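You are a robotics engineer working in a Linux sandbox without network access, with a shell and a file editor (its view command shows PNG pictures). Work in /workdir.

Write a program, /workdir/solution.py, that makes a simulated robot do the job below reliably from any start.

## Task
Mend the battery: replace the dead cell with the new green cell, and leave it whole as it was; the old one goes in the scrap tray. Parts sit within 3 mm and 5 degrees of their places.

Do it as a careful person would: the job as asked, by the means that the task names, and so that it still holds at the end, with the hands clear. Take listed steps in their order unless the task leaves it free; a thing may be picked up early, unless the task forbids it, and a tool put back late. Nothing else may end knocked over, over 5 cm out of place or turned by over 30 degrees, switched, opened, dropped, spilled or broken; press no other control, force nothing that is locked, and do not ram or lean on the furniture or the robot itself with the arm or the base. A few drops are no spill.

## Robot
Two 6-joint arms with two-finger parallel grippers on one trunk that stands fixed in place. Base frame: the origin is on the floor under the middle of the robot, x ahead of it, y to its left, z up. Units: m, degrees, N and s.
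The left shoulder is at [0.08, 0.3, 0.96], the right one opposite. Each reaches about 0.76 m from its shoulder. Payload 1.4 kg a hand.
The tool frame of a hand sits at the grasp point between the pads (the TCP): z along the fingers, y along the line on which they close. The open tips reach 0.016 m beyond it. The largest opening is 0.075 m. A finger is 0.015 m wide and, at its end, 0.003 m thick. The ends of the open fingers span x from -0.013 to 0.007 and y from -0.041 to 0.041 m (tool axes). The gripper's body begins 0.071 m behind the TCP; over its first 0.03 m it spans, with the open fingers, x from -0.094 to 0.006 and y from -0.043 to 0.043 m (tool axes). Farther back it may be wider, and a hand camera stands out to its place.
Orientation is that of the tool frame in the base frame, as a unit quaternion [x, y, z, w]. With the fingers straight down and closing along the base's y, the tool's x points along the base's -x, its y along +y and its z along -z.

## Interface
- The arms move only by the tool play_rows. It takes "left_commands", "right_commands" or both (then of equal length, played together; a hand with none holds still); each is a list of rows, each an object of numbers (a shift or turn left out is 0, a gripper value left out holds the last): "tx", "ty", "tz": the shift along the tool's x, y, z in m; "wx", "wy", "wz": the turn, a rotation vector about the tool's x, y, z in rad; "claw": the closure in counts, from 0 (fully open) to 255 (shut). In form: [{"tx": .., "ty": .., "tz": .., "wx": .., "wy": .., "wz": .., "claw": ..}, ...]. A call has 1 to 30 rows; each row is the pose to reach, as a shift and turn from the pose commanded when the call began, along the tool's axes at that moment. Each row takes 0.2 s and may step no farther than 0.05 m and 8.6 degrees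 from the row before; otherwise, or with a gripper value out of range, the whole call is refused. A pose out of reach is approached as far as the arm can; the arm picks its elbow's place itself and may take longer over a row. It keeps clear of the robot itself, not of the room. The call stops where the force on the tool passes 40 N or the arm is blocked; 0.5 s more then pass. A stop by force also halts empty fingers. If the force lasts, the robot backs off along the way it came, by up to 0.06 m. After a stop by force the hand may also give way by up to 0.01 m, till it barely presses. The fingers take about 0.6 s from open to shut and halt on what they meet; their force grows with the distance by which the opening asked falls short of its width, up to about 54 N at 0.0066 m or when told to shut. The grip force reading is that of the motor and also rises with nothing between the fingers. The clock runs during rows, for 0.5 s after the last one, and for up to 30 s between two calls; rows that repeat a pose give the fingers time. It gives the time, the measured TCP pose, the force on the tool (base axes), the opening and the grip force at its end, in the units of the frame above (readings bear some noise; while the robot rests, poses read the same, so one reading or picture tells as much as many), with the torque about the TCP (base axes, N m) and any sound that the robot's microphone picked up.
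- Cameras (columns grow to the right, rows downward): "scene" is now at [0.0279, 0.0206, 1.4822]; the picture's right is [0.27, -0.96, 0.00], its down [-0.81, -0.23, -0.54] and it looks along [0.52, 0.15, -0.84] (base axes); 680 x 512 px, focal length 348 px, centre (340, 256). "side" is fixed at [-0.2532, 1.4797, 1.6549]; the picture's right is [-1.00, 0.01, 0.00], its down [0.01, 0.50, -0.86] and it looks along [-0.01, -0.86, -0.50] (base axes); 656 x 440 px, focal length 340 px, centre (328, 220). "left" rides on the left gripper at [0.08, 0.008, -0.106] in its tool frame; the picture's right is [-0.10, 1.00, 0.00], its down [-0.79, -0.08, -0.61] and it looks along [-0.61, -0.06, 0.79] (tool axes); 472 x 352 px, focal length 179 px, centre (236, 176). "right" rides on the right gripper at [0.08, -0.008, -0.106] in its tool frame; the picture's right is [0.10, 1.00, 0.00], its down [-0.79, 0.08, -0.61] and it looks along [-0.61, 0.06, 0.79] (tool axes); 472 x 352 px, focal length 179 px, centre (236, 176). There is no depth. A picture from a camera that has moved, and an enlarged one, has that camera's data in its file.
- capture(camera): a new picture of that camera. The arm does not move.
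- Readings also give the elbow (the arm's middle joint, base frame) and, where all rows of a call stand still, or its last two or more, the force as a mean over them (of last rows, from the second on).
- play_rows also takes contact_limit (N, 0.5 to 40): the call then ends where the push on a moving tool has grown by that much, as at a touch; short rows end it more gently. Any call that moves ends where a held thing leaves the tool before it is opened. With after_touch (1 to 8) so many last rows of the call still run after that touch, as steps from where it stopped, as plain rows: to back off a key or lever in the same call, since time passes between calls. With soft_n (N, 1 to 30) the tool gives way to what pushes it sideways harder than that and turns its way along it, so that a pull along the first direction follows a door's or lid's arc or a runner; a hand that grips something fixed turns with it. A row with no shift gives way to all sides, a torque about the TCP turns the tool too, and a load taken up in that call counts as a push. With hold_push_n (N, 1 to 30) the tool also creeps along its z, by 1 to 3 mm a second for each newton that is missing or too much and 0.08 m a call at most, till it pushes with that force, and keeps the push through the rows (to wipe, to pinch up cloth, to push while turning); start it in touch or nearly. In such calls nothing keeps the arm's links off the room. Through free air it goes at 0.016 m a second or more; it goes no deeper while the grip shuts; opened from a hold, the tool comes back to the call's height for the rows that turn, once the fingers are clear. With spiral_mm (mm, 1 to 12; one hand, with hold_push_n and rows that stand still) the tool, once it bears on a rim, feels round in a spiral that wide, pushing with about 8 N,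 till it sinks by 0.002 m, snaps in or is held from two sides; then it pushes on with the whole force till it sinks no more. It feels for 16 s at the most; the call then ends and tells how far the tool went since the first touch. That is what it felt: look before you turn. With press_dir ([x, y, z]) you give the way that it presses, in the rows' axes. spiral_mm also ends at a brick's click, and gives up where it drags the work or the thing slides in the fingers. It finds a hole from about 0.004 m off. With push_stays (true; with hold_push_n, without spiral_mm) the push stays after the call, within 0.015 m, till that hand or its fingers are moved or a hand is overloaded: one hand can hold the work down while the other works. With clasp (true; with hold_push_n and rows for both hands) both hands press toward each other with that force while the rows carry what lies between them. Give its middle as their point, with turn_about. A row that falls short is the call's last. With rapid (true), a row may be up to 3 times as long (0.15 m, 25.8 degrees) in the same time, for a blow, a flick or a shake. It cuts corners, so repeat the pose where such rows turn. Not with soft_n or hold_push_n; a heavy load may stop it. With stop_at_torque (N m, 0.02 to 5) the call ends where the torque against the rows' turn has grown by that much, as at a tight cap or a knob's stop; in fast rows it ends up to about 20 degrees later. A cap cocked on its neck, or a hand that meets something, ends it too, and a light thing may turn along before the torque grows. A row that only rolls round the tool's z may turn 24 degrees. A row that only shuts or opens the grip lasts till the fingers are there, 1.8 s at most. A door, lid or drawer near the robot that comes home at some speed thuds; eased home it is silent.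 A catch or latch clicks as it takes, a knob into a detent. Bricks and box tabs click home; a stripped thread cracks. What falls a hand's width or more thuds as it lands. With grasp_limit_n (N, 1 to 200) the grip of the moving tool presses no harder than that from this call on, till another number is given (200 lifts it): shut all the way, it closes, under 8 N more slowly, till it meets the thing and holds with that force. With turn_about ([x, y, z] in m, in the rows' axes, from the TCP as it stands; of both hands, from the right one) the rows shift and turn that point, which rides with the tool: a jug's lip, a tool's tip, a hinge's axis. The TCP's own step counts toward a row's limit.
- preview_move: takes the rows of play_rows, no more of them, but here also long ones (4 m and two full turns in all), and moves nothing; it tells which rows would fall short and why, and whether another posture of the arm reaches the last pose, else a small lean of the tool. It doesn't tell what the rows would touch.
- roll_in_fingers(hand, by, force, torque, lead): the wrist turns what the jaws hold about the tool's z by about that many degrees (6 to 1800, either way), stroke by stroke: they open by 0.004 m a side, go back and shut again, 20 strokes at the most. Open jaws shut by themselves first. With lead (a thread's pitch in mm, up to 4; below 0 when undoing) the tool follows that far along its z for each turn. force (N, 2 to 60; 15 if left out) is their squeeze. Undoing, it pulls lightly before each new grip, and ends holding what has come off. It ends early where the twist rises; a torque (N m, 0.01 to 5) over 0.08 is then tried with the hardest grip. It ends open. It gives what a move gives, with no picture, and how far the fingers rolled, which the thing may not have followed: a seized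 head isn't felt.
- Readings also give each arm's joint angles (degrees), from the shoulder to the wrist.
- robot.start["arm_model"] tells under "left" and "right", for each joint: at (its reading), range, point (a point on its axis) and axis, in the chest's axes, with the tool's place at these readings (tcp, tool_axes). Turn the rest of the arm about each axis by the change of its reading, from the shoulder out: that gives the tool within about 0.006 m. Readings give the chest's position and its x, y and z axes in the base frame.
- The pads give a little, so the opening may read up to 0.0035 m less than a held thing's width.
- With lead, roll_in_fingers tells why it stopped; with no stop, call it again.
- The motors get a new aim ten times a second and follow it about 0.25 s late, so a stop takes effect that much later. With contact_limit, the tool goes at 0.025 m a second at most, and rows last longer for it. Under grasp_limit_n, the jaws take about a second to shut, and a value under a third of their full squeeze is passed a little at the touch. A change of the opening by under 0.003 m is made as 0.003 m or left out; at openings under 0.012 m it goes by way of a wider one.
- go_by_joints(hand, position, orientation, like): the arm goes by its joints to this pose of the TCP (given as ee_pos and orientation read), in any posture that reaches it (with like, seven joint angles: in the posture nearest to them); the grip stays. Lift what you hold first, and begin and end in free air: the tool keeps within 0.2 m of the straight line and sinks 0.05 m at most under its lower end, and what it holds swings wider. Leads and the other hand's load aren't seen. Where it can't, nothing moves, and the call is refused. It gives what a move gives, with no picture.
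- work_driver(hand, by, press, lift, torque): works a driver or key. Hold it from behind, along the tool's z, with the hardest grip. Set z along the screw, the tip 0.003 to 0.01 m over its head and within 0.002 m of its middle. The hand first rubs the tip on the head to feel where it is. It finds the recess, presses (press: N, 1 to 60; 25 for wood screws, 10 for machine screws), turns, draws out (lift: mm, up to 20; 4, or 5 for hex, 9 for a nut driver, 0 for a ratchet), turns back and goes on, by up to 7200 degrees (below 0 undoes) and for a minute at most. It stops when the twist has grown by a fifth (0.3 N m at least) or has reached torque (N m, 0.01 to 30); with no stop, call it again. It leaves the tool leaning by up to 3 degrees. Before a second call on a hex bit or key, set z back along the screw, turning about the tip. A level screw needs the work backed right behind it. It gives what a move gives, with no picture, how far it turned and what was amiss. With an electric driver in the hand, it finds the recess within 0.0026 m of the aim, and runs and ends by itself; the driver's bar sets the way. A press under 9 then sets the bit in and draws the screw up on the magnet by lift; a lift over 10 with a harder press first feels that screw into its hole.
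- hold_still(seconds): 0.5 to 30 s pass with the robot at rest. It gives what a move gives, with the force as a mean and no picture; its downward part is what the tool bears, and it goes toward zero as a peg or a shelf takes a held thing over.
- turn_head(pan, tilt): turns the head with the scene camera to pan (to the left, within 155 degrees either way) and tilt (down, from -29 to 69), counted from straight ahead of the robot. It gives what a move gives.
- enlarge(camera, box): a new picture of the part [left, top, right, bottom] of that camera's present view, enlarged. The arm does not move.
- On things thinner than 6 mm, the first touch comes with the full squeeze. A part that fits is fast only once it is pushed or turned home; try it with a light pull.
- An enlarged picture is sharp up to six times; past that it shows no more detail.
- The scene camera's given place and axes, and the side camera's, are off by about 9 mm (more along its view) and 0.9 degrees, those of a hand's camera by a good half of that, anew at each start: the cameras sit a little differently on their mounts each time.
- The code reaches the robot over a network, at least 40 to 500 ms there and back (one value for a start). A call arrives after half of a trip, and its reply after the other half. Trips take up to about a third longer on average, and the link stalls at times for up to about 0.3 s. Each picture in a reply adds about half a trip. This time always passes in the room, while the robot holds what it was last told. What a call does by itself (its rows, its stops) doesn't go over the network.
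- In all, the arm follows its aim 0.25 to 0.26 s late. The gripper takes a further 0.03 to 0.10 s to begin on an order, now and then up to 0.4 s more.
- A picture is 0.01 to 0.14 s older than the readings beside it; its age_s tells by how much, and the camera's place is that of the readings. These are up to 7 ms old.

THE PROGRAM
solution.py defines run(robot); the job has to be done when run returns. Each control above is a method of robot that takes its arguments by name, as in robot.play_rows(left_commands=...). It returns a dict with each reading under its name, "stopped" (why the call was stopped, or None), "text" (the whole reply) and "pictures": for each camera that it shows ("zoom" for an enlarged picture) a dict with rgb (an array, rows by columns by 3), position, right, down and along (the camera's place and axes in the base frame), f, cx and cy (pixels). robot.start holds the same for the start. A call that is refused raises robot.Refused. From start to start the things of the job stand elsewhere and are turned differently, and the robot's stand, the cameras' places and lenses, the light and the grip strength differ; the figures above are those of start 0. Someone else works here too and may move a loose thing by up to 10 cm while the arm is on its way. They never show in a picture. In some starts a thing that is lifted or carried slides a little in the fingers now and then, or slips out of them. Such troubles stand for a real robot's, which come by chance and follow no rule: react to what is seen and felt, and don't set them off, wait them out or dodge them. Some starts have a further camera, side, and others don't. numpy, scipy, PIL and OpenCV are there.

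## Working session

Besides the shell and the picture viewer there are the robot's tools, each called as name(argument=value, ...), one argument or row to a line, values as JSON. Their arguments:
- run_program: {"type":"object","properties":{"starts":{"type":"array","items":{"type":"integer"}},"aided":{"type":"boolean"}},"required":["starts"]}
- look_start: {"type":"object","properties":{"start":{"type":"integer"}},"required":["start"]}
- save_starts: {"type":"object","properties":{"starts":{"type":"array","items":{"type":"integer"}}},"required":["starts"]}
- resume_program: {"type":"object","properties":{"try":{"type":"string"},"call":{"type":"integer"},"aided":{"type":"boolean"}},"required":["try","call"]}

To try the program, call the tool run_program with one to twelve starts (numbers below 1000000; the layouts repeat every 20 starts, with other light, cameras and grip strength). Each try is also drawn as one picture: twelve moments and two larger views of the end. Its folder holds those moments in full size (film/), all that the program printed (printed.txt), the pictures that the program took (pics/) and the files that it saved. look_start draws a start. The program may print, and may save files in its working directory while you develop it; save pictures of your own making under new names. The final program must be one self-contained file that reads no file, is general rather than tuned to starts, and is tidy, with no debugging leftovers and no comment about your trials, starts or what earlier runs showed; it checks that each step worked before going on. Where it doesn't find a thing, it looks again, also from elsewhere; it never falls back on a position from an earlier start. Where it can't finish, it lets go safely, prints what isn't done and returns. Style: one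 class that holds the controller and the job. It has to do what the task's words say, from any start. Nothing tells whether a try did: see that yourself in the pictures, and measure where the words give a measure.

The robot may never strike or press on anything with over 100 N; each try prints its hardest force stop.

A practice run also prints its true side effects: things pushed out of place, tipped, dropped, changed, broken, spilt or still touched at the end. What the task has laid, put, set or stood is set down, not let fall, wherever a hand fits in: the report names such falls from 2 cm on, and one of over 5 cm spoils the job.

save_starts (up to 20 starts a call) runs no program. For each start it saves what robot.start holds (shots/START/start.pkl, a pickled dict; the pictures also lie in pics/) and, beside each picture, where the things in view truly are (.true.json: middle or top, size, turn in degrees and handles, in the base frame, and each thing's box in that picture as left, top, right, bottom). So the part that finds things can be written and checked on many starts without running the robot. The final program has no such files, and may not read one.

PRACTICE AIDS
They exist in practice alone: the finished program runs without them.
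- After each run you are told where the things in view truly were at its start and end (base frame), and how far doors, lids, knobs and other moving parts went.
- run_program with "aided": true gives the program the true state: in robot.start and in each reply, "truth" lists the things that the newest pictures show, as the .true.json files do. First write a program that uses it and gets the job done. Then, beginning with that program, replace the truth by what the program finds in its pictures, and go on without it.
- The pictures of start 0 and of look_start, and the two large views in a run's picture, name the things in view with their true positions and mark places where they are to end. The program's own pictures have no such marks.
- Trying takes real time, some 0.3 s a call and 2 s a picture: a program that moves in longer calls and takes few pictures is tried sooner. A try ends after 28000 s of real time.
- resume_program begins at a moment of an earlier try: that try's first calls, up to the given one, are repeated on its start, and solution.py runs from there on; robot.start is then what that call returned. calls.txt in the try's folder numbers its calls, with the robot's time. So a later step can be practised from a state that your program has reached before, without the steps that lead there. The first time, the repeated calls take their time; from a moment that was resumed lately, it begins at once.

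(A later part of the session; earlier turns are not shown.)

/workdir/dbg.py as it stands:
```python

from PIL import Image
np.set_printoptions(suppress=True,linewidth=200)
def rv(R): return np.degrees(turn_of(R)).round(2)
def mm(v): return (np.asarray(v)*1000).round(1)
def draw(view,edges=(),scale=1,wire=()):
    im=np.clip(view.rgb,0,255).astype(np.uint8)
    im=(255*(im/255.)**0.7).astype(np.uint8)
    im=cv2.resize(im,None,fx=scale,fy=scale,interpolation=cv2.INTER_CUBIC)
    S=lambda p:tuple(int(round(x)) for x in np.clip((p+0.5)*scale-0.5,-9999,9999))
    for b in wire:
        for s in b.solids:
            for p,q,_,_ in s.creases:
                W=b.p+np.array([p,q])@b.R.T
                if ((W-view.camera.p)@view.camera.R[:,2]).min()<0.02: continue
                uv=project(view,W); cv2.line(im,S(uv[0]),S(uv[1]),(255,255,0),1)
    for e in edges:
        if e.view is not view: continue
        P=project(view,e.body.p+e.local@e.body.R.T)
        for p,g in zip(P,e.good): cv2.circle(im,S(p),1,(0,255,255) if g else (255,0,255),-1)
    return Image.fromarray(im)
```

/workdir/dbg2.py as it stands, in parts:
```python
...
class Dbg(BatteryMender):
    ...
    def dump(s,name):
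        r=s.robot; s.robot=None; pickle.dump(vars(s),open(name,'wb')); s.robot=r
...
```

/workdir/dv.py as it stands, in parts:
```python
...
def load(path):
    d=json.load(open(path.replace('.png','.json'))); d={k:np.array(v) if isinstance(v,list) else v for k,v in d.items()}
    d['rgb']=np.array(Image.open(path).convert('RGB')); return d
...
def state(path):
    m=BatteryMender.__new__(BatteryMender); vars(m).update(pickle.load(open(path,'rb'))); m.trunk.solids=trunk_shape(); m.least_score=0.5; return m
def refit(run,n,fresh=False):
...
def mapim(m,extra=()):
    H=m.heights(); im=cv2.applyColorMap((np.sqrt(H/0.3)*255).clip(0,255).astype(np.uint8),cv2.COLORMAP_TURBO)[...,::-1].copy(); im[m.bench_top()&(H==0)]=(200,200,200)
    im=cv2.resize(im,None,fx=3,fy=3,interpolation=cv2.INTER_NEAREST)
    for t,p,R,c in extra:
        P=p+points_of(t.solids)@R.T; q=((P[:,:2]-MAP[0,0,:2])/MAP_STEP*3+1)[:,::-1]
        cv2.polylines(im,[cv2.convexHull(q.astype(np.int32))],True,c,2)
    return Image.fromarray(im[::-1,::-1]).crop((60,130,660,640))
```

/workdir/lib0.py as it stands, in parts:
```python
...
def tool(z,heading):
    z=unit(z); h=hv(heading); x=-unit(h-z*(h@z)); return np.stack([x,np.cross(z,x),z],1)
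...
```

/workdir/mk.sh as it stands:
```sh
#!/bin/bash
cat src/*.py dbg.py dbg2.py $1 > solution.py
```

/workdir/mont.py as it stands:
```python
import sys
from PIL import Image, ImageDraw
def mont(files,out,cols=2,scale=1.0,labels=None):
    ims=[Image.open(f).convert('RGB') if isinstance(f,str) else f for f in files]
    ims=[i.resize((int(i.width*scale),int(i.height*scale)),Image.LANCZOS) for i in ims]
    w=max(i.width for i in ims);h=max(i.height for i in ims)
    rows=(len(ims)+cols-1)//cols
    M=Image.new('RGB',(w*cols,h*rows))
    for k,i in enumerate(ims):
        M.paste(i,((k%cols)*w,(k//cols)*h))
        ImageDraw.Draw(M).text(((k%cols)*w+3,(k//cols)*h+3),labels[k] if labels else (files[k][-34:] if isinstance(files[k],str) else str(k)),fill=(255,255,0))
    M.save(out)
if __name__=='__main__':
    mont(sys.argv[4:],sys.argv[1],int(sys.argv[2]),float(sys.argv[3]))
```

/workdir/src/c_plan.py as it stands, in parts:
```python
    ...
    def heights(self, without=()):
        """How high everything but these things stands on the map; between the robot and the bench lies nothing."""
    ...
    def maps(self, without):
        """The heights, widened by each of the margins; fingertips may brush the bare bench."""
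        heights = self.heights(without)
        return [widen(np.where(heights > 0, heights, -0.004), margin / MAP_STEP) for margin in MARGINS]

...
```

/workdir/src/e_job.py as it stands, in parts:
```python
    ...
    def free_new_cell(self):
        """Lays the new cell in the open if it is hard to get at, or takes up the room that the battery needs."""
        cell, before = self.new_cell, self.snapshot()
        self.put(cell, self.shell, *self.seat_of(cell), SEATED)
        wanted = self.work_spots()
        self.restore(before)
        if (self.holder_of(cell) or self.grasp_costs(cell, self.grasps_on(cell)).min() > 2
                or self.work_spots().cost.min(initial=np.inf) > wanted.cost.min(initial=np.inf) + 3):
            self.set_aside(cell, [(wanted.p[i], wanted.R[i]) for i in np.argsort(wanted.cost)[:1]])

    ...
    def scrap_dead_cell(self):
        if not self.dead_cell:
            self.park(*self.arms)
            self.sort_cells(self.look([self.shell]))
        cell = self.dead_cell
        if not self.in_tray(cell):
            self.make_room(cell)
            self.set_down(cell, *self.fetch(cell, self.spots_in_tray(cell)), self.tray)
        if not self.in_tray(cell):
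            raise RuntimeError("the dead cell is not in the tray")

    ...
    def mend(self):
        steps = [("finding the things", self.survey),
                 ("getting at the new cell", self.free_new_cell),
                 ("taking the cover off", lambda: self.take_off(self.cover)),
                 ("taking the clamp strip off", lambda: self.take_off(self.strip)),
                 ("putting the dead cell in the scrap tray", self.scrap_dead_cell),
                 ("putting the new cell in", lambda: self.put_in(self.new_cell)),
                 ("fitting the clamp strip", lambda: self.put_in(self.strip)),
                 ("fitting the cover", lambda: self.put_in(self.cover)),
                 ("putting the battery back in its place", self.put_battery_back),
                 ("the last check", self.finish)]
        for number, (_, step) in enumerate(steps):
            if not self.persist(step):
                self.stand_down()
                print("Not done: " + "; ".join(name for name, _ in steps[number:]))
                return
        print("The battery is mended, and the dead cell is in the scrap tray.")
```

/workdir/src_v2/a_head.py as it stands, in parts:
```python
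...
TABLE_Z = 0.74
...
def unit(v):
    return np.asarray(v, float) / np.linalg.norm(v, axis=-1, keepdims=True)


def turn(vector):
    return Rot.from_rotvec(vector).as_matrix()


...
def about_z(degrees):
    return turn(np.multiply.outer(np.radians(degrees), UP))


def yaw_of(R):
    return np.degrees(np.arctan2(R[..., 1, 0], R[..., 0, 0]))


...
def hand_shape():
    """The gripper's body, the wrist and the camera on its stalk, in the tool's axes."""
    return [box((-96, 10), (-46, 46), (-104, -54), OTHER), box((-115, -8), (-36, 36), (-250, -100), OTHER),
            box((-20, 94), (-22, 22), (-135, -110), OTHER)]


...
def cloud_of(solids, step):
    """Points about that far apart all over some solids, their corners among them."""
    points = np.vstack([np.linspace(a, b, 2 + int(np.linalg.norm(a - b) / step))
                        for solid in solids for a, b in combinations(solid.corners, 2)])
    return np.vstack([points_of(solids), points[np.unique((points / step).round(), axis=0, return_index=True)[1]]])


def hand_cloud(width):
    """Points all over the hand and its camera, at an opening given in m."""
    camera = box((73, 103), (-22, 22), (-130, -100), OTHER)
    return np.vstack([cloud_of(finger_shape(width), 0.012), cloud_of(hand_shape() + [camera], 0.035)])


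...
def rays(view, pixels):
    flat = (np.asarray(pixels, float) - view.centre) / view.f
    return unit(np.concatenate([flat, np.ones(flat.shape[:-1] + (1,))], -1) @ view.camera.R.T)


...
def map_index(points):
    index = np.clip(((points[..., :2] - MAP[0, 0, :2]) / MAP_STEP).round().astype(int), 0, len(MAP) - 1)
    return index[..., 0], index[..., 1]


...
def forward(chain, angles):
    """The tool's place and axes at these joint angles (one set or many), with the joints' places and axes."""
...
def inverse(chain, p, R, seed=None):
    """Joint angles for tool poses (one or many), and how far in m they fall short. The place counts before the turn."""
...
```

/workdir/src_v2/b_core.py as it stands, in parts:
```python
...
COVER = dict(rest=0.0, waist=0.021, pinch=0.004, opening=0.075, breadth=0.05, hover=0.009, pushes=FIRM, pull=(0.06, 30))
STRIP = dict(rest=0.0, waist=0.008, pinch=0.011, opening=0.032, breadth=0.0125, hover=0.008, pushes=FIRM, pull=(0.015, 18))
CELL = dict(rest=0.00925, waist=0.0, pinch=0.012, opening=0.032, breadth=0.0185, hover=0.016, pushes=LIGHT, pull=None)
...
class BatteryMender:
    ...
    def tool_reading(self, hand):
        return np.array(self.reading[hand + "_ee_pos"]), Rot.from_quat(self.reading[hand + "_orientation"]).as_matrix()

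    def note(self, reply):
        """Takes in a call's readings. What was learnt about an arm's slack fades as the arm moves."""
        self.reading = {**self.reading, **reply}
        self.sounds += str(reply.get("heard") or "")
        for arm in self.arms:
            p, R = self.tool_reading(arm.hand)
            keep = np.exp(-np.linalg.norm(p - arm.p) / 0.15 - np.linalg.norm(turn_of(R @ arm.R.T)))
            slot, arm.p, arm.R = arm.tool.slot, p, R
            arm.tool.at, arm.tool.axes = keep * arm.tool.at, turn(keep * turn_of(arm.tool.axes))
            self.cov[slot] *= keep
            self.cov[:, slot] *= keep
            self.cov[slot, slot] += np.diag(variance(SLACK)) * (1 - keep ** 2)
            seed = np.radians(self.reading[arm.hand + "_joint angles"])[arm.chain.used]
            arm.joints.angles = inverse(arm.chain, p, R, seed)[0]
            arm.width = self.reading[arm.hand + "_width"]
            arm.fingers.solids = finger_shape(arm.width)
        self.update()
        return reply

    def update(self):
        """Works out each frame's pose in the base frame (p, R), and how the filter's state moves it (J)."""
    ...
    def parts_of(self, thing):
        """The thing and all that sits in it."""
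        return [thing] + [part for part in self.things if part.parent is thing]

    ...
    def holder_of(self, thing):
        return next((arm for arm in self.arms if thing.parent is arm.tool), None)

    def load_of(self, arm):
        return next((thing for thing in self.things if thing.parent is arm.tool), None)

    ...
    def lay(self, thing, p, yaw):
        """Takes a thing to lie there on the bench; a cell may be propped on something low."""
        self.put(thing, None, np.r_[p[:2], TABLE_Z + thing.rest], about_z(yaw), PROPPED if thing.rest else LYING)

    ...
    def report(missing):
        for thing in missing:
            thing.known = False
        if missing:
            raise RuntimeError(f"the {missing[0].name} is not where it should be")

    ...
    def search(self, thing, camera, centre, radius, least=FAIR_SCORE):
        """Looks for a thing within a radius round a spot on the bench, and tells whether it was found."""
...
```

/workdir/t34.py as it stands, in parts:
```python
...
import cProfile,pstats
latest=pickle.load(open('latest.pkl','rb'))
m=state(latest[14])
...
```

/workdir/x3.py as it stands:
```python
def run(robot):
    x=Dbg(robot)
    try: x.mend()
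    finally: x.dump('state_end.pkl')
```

run_program(
  starts=[0],
  aided=true,
)

```text
start 0: the program ran to its end; ended at 18 s after 13 calls; force stops 0; side effects: none; picture: runs/028_start0/film.png
truly, at the start (base frame, m): battery shell middle [0.487, 0.237, 0.755], turned -25.0 degrees; green cell middle [0.381, 0.15, 0.749], turned 66.0 degrees; black battery cover middle [0.473, 0.244, 0.766], turned -25.0 degrees; scrap tray top [0.64, 0.035, 0.744], turned 90.0 degrees; red controller card middle [0.294, 0.431, 0.786], turned -45.0 degrees; blue bumper middle [0.212, 0.334, 0.747], turned -45.0 degrees; cradle middle [0.334, 0.228, 0.747], turned -45.0 degrees; white dust filter middle [0.253, 0.472, 0.79], turned -45.0 degrees; red bumper middle [0.18, 0.366, 0.747], turned -45.0 degrees; yellow bumper middle [0.147, 0.399, 0.747], turned -45.0 degrees; fan rack middle [0.253, 0.472, 0.75], turned -45.0 degrees; case fan middle [0.215, 0.511, 0.781], turned -45.0 degrees; green bumper middle [0.115, 0.431, 0.747], turned -45.0 degrees; black knurled nut middle [0.053, 0.476, 0.748], turned -45.0 degrees; scrap tray middle [0.64, 0.035, 0.752], turned 90.0 degrees; drive store base middle [0.066, 0.631, 0.814], turned -45.0 degrees
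truly, at the end (base frame, m): battery shell middle [0.487, 0.237, 0.755], turned -25.0 degrees; green cell middle [0.381, 0.15, 0.749], turned 66.0 degrees; black battery cover middle [0.473, 0.244, 0.766], turned -25.0 degrees; scrap tray top [0.64, 0.035, 0.744], turned 90.0 degrees; red controller card middle [0.294, 0.431, 0.786], turned -45.0 degrees; cradle middle [0.334, 0.228, 0.747], turned -45.0 degrees; blue bumper middle [0.212, 0.334, 0.747], turned -45.0 degrees; white dust filter middle [0.253, 0.472, 0.79], turned -45.0 degrees; red bumper middle [0.18, 0.366, 0.747], turned -45.0 degrees; fan rack middle [0.253, 0.472, 0.75], turned -45.0 degrees; case fan middle [0.215, 0.511, 0.781], turned -45.0 degrees; yellow bumper middle [0.147, 0.399, 0.747], turned -45.0 degrees; green bumper middle [0.115, 0.431, 0.747], turned -45.0 degrees; leaflet middle [0.772, 0.304, 0.873], turned -52.0 degrees; black knurled nut middle [0.053, 0.476, 0.748], turned -45.0 degrees; scrap tray middle [0.64, 0.035, 0.752], turned 90.0 degrees
```

```bash
cd /workdir && ./mk.sh x3.py; cat > t38.py <<'E'
from dv import *
out,chain=pickle.load(open('runs/028_start0/wrist.pkl','rb'))
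fs=[]
for i,(v,ang,p,R) in enumerate(out):
    _,_,pts,ax=forward(chain,ang)
    if i%2==0: print(np.degrees(ang).round(1)); print(mm((pts-p)@R)); print((ax@R).round(2))
    hand=SimpleNamespace(p=p,R=R,solids=hand_shape())
    extra=[SimpleNamespace(p=p,R=R,solids=eval(sys.argv[1]))] if len(sys.argv)>1 and i<2 else []
    draw(v,wire=[hand]+extra).save(f'tmp_w{i}.png'); fs.append(f'tmp_w{i}.png')
E
python3 t38.py; python3 mont.py tmp_m.png 2 1.1 tmp_w0.png tmp_w1.png tmp_w2.png tmp_w3.png
```

```text
[ 0.1 20.1 83.2 76.4 90.1 -0.2]
[[ 320.7   -1.8   48.7]
 [ 300.4   -1.7    7.9]
 [ 208.3   -0.9 -239.5]
 [ -43.9    0.1 -240.2]
 [ -83.5    0.1 -166.3]
 [ -43.9    0.  -130.9]]
[[ 0.01 -0.    1.  ]
 [ 0.    1.    0.  ]
 [ 0.    1.    0.  ]
 [ 0.    1.    0.  ]
 [-1.    0.    0.  ]
 [-0.    0.   -1.  ]]
[-6.4 16.6 87.9 76.1 90.1 53.3]
[[ 162.3  276.2   53.9]
 [ 150.6  260.5   12.8]
 [ 106.6  202.4 -241. ]
 [ -44.     0.1 -240.2]
 [ -67.5  -31.8 -166.3]
 [ -43.9    0.  -130.9]]
[[-0.   -0.01  1.  ]
 [-0.8   0.6   0.  ]
 [-0.8   0.6   0.  ]
 [-0.8   0.6   0.  ]
 [-0.6  -0.8  -0.  ]
 [-0.    0.   -1.  ]]
```

View /workdir/tmp_m.png

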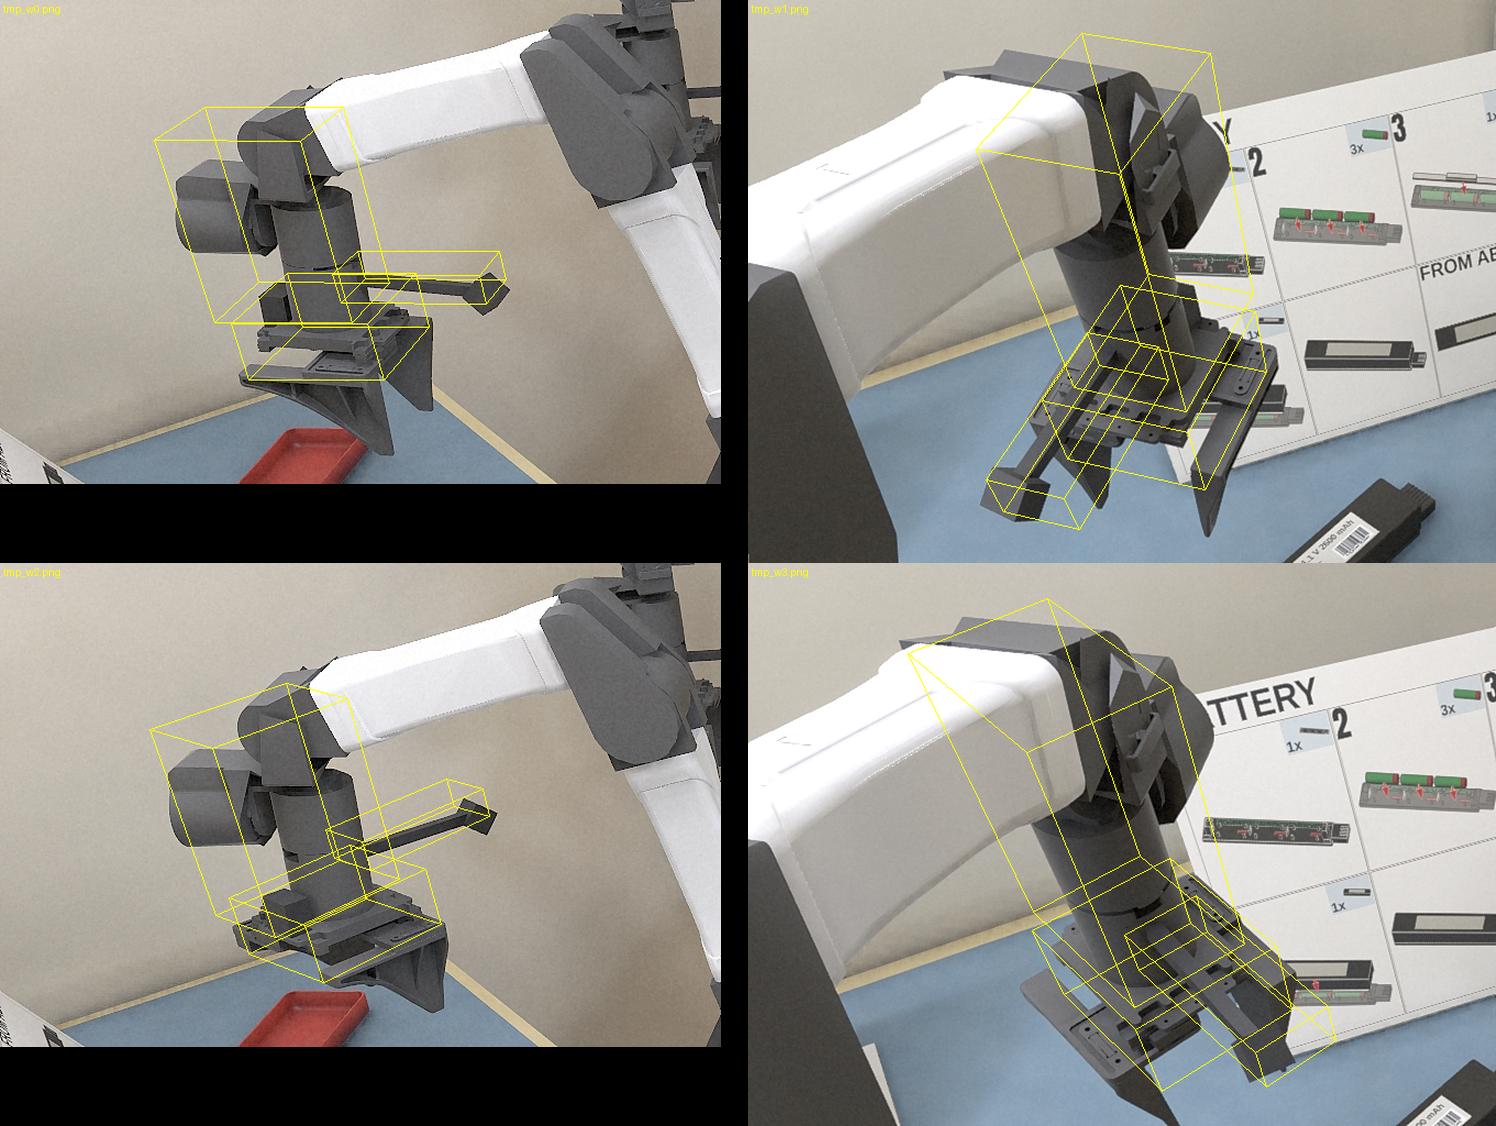

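```bash
cd /workdir && cat > t39.py <<'E'
from dv import *
m,views,things,reach,guess=refit('runs/027_start45',48)
def ground(v,px): 
    w=rays(v,[px])[0]; return v.camera.p+w*(0.742-v.camera.p[2])/w[2]
a=ground(views[0],(102/1.2,183/1.2)); b=ground(views[0],(571/1.2,108/1.2)); print(a,b,np.linalg.norm(a-b))
print(ground(views[1],((1081-816)/1.2,160/1.2)))
u=unit(a-b); back=np.array([u[1],-u[0],0])
arm=m.left
_,_,pts,ax=forward(arm.chain,arm.joints.angles+arm.joints.errors)
def st(P): return mm(np.c_[(P-a)@u,(P-a)@back,P[:,2]-0.74])
print('tcp',st(arm.tool.p[None])); print('joints',st(pts[3:]))
print('motor end',st((pts[4]+0.045*ax[4])[None]))
print('body',st(arm.tool.p+hand_shape()[0].corners@arm.tool.R.T))
H=m.heights()
for t in (0,0.03,0.06,0.09,0.12,0.15):
    print(t,[round(float(H[map_index(a+u*s+back*t)]),2) for s in (-0.02,-0.01,0,0.01,0.02,0.03,0.04)])
E
python3 t39.py
```

```text
[0.53561906 0.52069007 0.742     ] [0.73082606 0.14964039 0.742     ] 0.4192655948433256
[0.52893651 0.52714792 0.742     ]
tcp [[22.7 -3.8 47.1]]
joints [[ 27.4 -24.7 288.5]
 [ 27.5  32.6 227.2]
 [ 29.2   3.5 182.9]]
motor end [[ 27.6  76.1 238.7]]
body [[  1.2  71.3 173.8]
 [  3.6  84.2 125.5]
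 [ 89.2  44.6 171.2]
 [ 91.6  57.5 122.9]
 [-29.3 -26.4 146.2]
 [-26.8 -13.5  97.9]
 [ 58.7 -53.1 143.6]
 [ 61.2 -40.2  95.3]]
0 [0.0, 0.0, 0.0, 0.0, 0.0, 0.0, 0.0]
0.03 [0.0, 0.0, 0.0, 0.0, 0.0, 0.0, 0.0]
0.06 [0.03, 0.0, 0.0, 0.0, 0.0, 0.0, 0.0]
0.09 [0.0, 0.0, 0.0, 0.0, 0.0, 0.0, 0.0]
0.12 [0.0, 0.0, 0.0, 0.0, 0.0, 0.0, 0.0]
0.15 [0.0, 0.3, 0.3, 0.0, 0.0, 0.0, 0.0]
```

```bash
cd /workdir && R=runs/027_start45; grep -E "fit[0-9]+ r4 battery.*cover" $R/log.txt | cut -c1-60 | head; python3 mont.py tmp_m.png 3 0.9 $R/film/00* $R/film/05* $R/film/06* $R/fit046_0.jpg $R/film/07* $R/film/08*
```

```text
[95 108.8]   fit34 r4 battery:0.17(84/238,1/104) cover:0.82(
[101 115.3]   fit36 r4 battery:0.78(411/520,105/137) cover:0
[139 164.9]   fit46 r4 battery:0.81(376/459,160/205) cover:0
[149 182.2]   fit48 r4 battery:0.79(199/253,97/133) cover:0.
[177 215.0]   fit58 r4 battery:0.91(309/335,96/107) cover:0.
[182 221.4]   fit60 r4 battery:0.95(255/267,102/105) cover:0
[206 251.9]   fit68 r4 battery:0.91(115/121,31/36) cover:non
[250 295.3]   fit84 r4 battery:0.88(226/255,110/134) cover:0
[295 341.5]   fit100 r4 battery:0.88(413/464,112/131) cover:
[348 394.4]   fit118 r4 battery:0.98(260/263,56/57) cover:0.
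```

View /workdir/tmp_m.png

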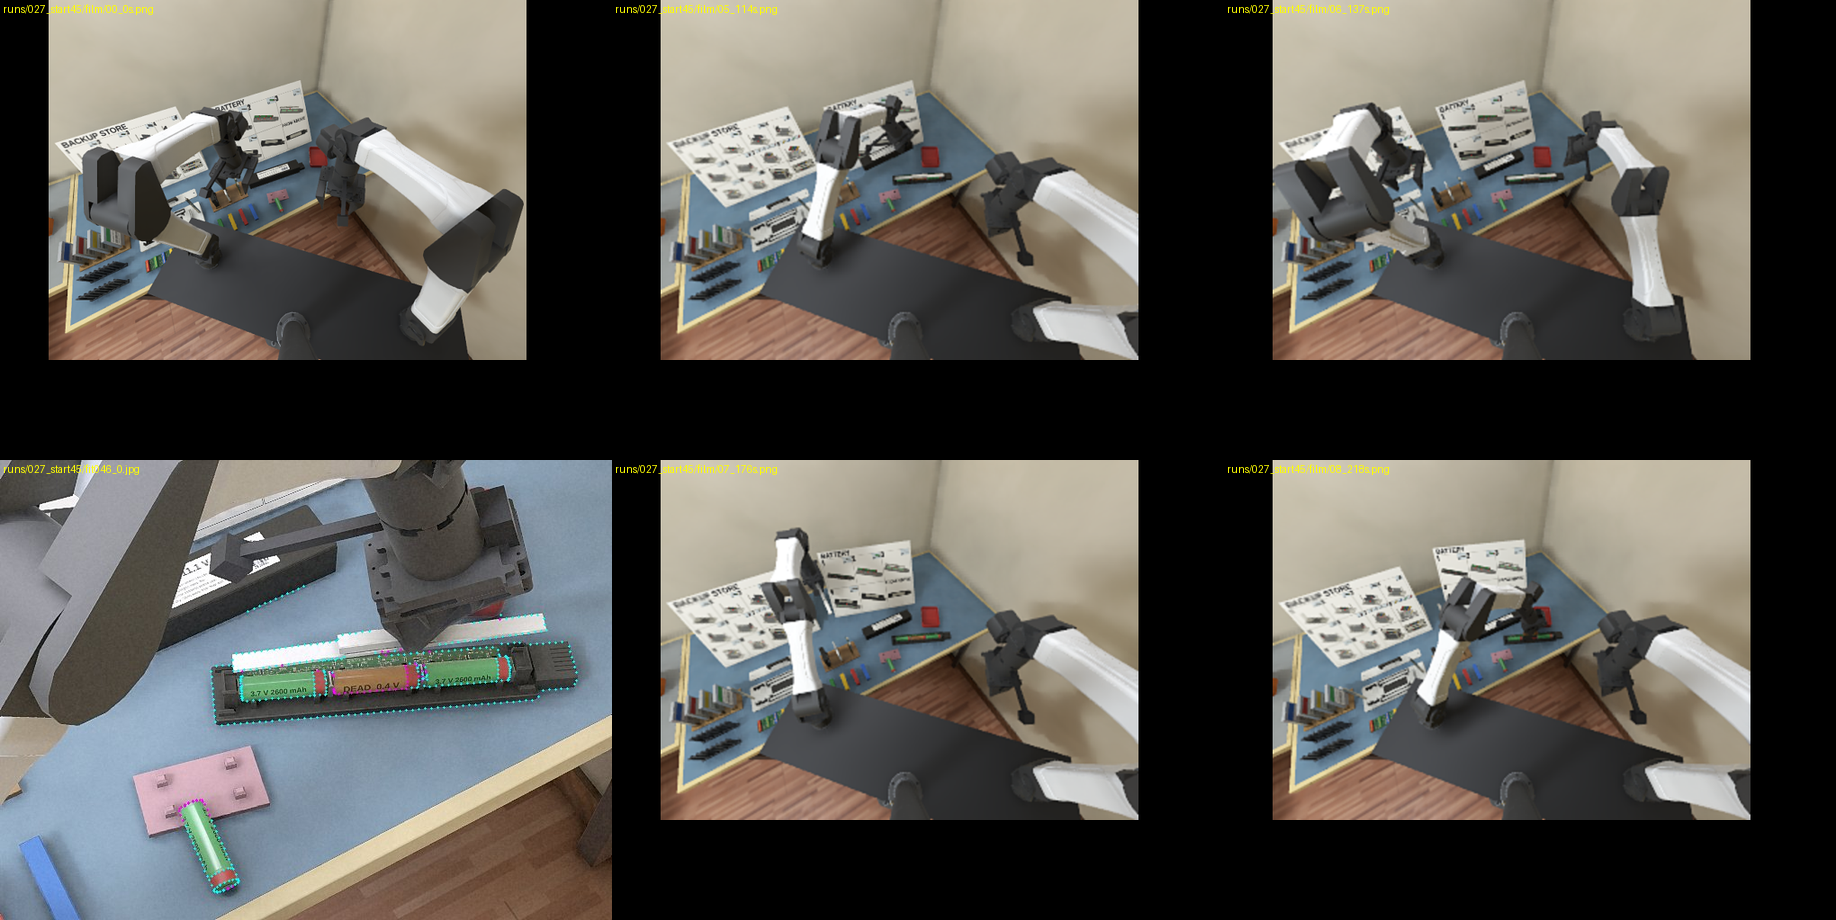

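```bash
cd /workdir && cat t12.py
```

```text
from dv import *
def desc(g,p,R,d): return f"{g.arm.hand[0]} lean {np.degrees(np.arcsin(g.axes[0,2])):.0f}{' flip' if g.axes[1,1]<0 else ''} -> {p[:2].round(2)} {yaw_of(R):.0f} tilt {np.degrees(np.arcsin(R[2,0])):.0f} {d}"
ims=[];labs=[]
for run in sys.argv[1:]:
    m=state(run+'/state.pkl'); t0=time.time(); ex=[]; base=None; print('==',run)
    if not m.tray.known: continue
    m.home=(m.shell.p,yaw_of(m.shell.R))
    m0=state(run+'/state.pkl')
    for t in m.things: t.known=t.seen=True
    m.clutter[:]=np.where((m.clutter>0.02)&(MAP[...,0]<0.185)&(MAP[...,1]<0.4),0.016,m.clutter)
    m.bench=m0.bench=shadow_of(MAP[m.bench_top()])
    for a in m.arms: a.chain.limits[0,2]=np.radians(28)
    try:
        c=m.new_cell; k=m.grasp_costs(c,m.grasps_on(c)).min(); print(' cell cost',k.round(1))
        if k>2: r=m.plan(c,m.spots_for(c,0.02)); print('  aside',desc(*r)); m.lay(c,r[1],yaw_of(r[2])); ex.append((c,r[1],r[2],(0,140,0)))
        sp=m.work_spots(); here=m.work_cost(m.shell.p[None],m.shell.R[None])[0]+m.parking_cost(m.shell.p,m.shell.R); print(' here',round(here,1),'best',sp.cost.round(1))
        if not here<sp.cost.min(initial=np.inf)+3:
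            r=m.plan(m.shell,sp); print(' battery',desc(*r)); m.lay(m.shell,r[1],yaw_of(r[2])); ex.append((m.shell,r[1],r[2],(0,0,0))); print('  work cost',m.work_cost(m.shell.p[None],m.shell.R[None]).round(1))
        for part,c in ((m.cover,(255,0,255)),(m.strip,(255,255,255))):
            g=m.grasp_on(part,m.left,*part.pull); m.left.grasp=g; T=(part.p+part.R@g.at+0.05*UP,part.R@g.axes)
            part.parent=m.left.tool; part.at=-g.at@g.axes; part.axes=g.axes.T; part.p=part.p+0.05*UP; part.fast=False; part.known=True
            r=m.plan(part,m.spots_for(part,0.02)); print(' ',part.name,desc(*r)); m.lay(part,r[1],yaw_of(r[2])); ex.append((part,r[1],r[2],c))
        D=m.dead_cell=m.cells[1]; m.new_cell.seat=D.seat
        for i in range(3):
            r=m.plan(D,m.spots_in_tray(D)); print('  dead',desc(*r)); m.lay(D,r[1],yaw_of(r[2])); D.known=True; ex.append((D,r[1],r[2],(120,60,0)))
            if r[3]: break
        for part in (m.new_cell,m.strip,m.cover):
            for i in range(3):
                p,R=m.seat_of(part); r=m.plan(part,SimpleNamespace(p=p[None],R=R[None],cost=np.zeros(1),within=[m.shell])); print('  in',part.name,desc(*r))
                if r[3]: m.put(part,m.shell,p,R,SEATED); part.fast=True; break
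                m.lay(part,r[1],yaw_of(r[2])); ex.append((part,r[1],r[2],(0,140,0)))
        m.fetch=lambda t,g:print('  home',m.home[0][:2].round(3),round(m.home[1]),desc(*m.plan(t,g)),g.cost.min().round(1)) or (); m.set_down=lambda *a:0; m.put_battery_back(); print(f'{time.time()-t0:.0f}s')
    except RuntimeError as e: print('  FAIL',e)
    ims.append(mapim(m0,ex)); labs.append(run[-7:])
mont(ims,'v/a.png',4,0.75,labs)
```

```bash
cd /workdir && cat > sim.py <<'E'
"""kinematic dry run of the whole job on a surveyed state, with random moves of things"""
from dv import *
import io,contextlib
class R_: Refused=KeyError
class Sim(BatteryMender):
    def setup(s,seed,upset):
        s.robot=R_; s.rng=np.random.default_rng(seed); s.upset=upset; s.log=[]; s.clash=[]; s.true={}; s.ctx=''; s.lifts=0; s.ex=[]; s.nlook=0
        for part,H in ((s.cover,COVER),(s.strip,STRIP),(s.new_cell,CELL)): vars(part).update(H)
        for a in s.arms: a.tool.solids=hand_shape()
    def play(s,arm,rows,**o):
        row=rows[-1]; rep={}
        if 'claw' in row:
            w=0.075*(1-row['claw']/255)
            rep[arm.hand+'_width']=arm.grasp.breadth if row['claw']==255 and arm.grasp else w
        elif 'tx' in row:
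            T=np.array([[r[k] for k in('tx','ty','tz','wx','wy','wz')] for r in rows])
            P=arm.p+T[:,:3]@arm.R.T; RR=arm.R@turn(T[:,3:]); ang,short=inverse(arm.chain,P,RR)
            at,ax,pts,axs=forward(arm.chain,ang)
            if s.ctx=='travel':
                tp,tR=forward(arm.chain,ang+arm.joints.errors)[:2]; tp=tp+arm.base.p+tR@arm.tool.at; tR=tR@arm.tool.axes
                load=s.load_of(arm); cloud=hand_cloud(arm.width)
                for part in s.parts_of(load) if load else []: cloud=np.vstack([cloud,(part.p+cloud_of(part.solids,0.015)@part.R.T-arm.tool.p)@arm.tool.R])
                W=tp[:,None]+cloud@np.swapaxes(tR,1,2)
                _,_,pts,axs=forward(arm.chain,ang+arm.joints.errors); up=np.cross(axs[:,4],axs[:,3])
                mot=np.stack([pts[:,4]+arm.base.p+a*axs[:,4]+b*axs[:,3]+c*up for a in(0,0.045) for b in(-.033,.033) for c in(-.033,.033)],1)
                H=s.maps([])[0]
                for name,X in(('hand',W),('motor',mot)):
                    room=X[...,2]-TABLE_Z-H[map_index(X)]
                    if room.min()<-0.002:
                        i=np.unravel_index(room.argmin(),room.shape); s.clash.append(f'{arm.hand[0]}:{load.name if load else ""}:{name}@{mm(X[i]).round()} {room.min()*1000:.0f} n{(room<0).sum()}')
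            J=np.zeros(7 if len(arm.chain.used)==7 else 6); J[arm.chain.used]=np.degrees(ang[-1])
            rep={arm.hand+'_ee_pos':at[-1],arm.hand+'_orientation':Rot.from_matrix(ax[-1]).as_quat(),arm.hand+'_joint angles':J}
        s.note(rep); s.sounds='pop snap'
    def travel(s,*a):
        s.ctx='travel'
        try: super().travel(*a)
        finally: s.ctx=''
    def free_move(s,t,least,most,turnby):
        H=s.heights([t]); ok=s.bench&(H==0); c=cloud_of(t.solids,0.006)
        if s.upset.endswith('U'): ok|=s.bench&(np.abs(H-0.134)<0.002)
        for _ in range(200):
            d=s.rng.uniform(least,most); a=s.rng.uniform(0,6.28); p=t.p+d*np.array([np.cos(a),np.sin(a),0]); yaw=yaw_of(t.R)+s.rng.uniform(-turnby,turnby)
            if ok[map_index(p+c@about_z(yaw).T)].all(): return p,yaw
    def look(s,things,arm=None,untouched=None):
        t=things[0]
        if s.ctx=='clasp' and t.parent is None and t.name.split()[-1] in s.upset:
            s.nlook+=1
            if s.nlook==2:
                r=s.free_move(t,0.04,0.1,40)
                if r: s.true[t.name]=r; s.log.append(f'MOVED {t.name} {mm(r[0])[:2].round()} {r[1]:.0f}'); s.report([t])
    def clasp(s,t,g):
        s.ctx='clasp'; tr=s.travel
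        def keep(*a): tr(*a); s.ctx='clasp'
        s.travel=keep
        try: super().clasp(t,g)
        finally: del s.travel; s.ctx=''
    def find(s,t): s.lay(t,*s.true.pop(t.name)); t.known=True
    def look_round(s,arm=None): pass
    def align_eye(s,arm,t): arm.aligned=True
    def survey(s): pass
    def sits(s,p,a): return True
    def sort_cells(s,v): s.dead_cell=s.cells[1]; s.dead_cell.name='dead cell'; s.new_cell.seat=s.dead_cell.seat
    def set_down(s,t,p,R,c=None):
        g=s.holder_of(t).grasp
        s.log.append(f'{t.name.split()[0]}:{g.arm.hand[0]}{"~" if g.rough else ""}>{p[0]:.2f},{p[1]:.2f},{yaw_of(R):.0f}'); s.ex.append((t,p,R,{'battery':(0,0,0),'cover':(255,0,255),'clamp strip':(255,255,255),'new cell':(0,140,0)}.get(t.name,(120,60,0))))
        super().set_down(t,p,R,c)
def dry(path,seed=0,upset=''):
    m=state(path); m.__class__=Sim; m.setup(seed,upset); out=io.StringIO()
    with contextlib.redirect_stdout(out): m.mend()
    return m,out.getvalue()
if __name__=='__main__':
    latest=pickle.load(open('latest.pkl','rb'))
    upset=sys.argv[1].strip('-'); seeds=eval(sys.argv[2]); Ls=[int(x) for x in sys.argv[3:]] or sorted(latest)
    for L in Ls:
        for seed in seeds:
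            t0=time.process_time(); m,out=dry(latest[L],seed,upset)
            tr=[l for l in out.split('\n') if l.startswith('Trouble') and 'not where' not in l]
            print(L,seed,'OK' if 'mended' in out else 'FAILED',f'{time.process_time()-t0:.0f}s',' '.join(m.log),'CLASH' if m.clash else '',m.clash or '',sorted(set(tr)) or '',flush=True)
            mapim(state(latest[L]),m.ex).save(f'v/sim{L}_{seed}.png')
E
cat > mklatest.py <<'E'
import glob,re,pickle
latest={}
for f in sorted(glob.glob('runs/*/state.pkl')): latest[int(re.search(r'start(\d+)',f).group(1))%20]=f
import shutil,os
os.makedirs('states',exist_ok=True)
for L,f in latest.items(): shutil.copy(f,f'states/{L}.pkl'); latest[L]=f'states/{L}.pkl'
pickle.dump(latest,open('latest.pkl','wb')); print(sorted(latest))
E
python3 mklatest.py; export OMP_NUM_THREADS=1 OPENBLAS_NUM_THREADS=1; (python3 sim.py - '[0]' 0 1 2 3 4 5 6 7 8 9 > a.txt 2>&1 &  python3 sim.py - '[0]' 10 11 12 13 14 15 16 17 18 19 > b.txt 2>&1; wait); cat a.txt b.txt | cut -c1-420
```

```text
[0, 1, 2, 3, 4, 5, 6, 7, 8, 9, 10, 11, 12, 13, 14, 15, 16, 17, 18, 19]
0 0 OK 31s battery:l>0.48,0.19,-75 cover:l~>0.56,0.26,-75 clamp:l~>0.35,0.34,30 dead:l>0.65,0.02,-45 battery:l>0.48,0.24,-25   
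1 0 OK 31s cover:l~>0.40,0.32,-90 clamp:l~>0.57,0.23,-75 dead:l>0.60,-0.02,-34   
2 0 OK 27s battery:l>0.47,0.27,-86 cover:l~>0.37,0.34,-90 clamp:l~>0.54,0.15,-90 dead:l>0.41,0.05,44 battery:l>0.47,0.22,-16   
3 0 OK 33s cover:l~>0.57,0.21,-60 clamp:l~>0.43,0.26,-60 dead:r>0.59,-0.12,149   
4 0 OK 29s new:l>0.56,0.16,0 battery:l>0.45,0.29,-86 cover:l~>0.54,0.37,-75 clamp:l~>0.38,0.39,-90 dead:l>0.50,0.04,-71 battery:l>0.49,0.30,-26   
5 0 OK 19s battery:l>0.51,0.07,-71 cover:l~>0.54,0.23,-45 clamp:l~>0.37,0.27,45 dead:l>0.65,0.05,-15 battery:l>0.49,0.23,-51   
6 0 OK 33s battery:l>0.43,0.25,-71 cover:l~>0.54,0.24,-75 clamp:l~>0.35,0.24,-75 dead:l>0.56,-0.08,-30 battery:l>0.43,0.25,-21   
7 0 OK 29s battery:l>0.41,0.21,-85 cover:l~>0.56,0.16,-60 clamp:l~>0.38,0.47,-30 dead:l>0.59,-0.09,-44 battery:l>0.53,0.19,-55   
8 0 OK 21s battery:l>0.54,0.20,-90 cover:l~>0.57,0.40,-30 clamp:l~>0.45,0.34,-75 dead:l>0.64,0.06,-65 battery:l>0.57,0.31,-40   
9 0 OK 20s battery:l>0.42,0.30,-78 cover:l~>0.51,0.31,-75 clamp:l~>0.41,0.53,-15 dead:l>0.63,0.09,-11 battery:l>0.45,0.27,-58   
10 0 OK 27s battery:l>0.43,0.31,-85 cover:l~>0.54,0.32,-75 clamp:l~>0.48,0.51,0 dead:l>0.63,0.03,-17 battery:l>0.50,0.27,-35   
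11 0 OK 22s new:l>0.46,0.51,-30 battery:l>0.44,0.29,-82 cover:l~>0.59,0.29,-45 clamp:l~>0.32,0.40,45 dead:l>0.56,0.11,17 battery:l>0.57,0.27,-52   
12 0 OK 22s battery:l>0.38,0.27,-68 cover:l~>0.56,0.11,-60 battery:l>0.41,0.24,-68 clamp:l~>0.30,0.48,-60 dead:l>0.59,-0.10,-44 battery:l>0.45,0.18,-28   
13 0 OK 24s battery:l>0.54,0.14,-80 cover:l~>0.40,0.32,-75 clamp:l~>0.33,0.31,-75 dead:l>0.44,0.04,36 battery:l>0.53,0.16,-30   
14 0 OK 35s new:l>0.43,0.45,-120 battery:l>0.37,0.31,-73 cover:l~>0.46,0.59,-60 clamp:l~>0.48,0.32,-90 dead:l>0.54,0.15,47 battery:l>0.38,0.32,-33   
15 0 OK 30s battery:l>0.51,0.24,-91 cover:l~>0.53,0.51,-60 clamp:l~>0.45,0.32,-90 dead:l>0.63,-0.07,-30 battery:l>0.50,0.26,-61 CLASH ['l::motor@[641. 310. 963.] -2 n1'] 
16 0 OK 31s new:l>0.40,0.00,0 cover:l~>0.48,0.37,-75 clamp:l~>0.54,0.43,-75 dead:l>0.55,-0.12,-63   
17 0 OK 21s battery:l>0.48,0.19,-76 cover:l~>0.57,0.23,-75 clamp:l~>0.49,0.43,-30 dead:l>0.64,-0.01,-14 battery:l>0.56,0.27,-76   
18 0 OK 27s battery:l>0.54,0.20,-95 cover:l~>0.45,0.27,-90 clamp:l~>0.48,0.48,-60 dead:l>0.61,-0.06,-45 battery:l>0.50,0.23,-55 CLASH ['l::hand@[208. 455. 954.] -11 n2'] 
19 0 OK 19s battery:l>0.48,0.21,-79 cover:l~>0.57,0.23,-75 clamp:l~>0.43,0.47,-45 dead:l>0.66,0.00,-15 battery:l>0.46,0.27,-39   
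```

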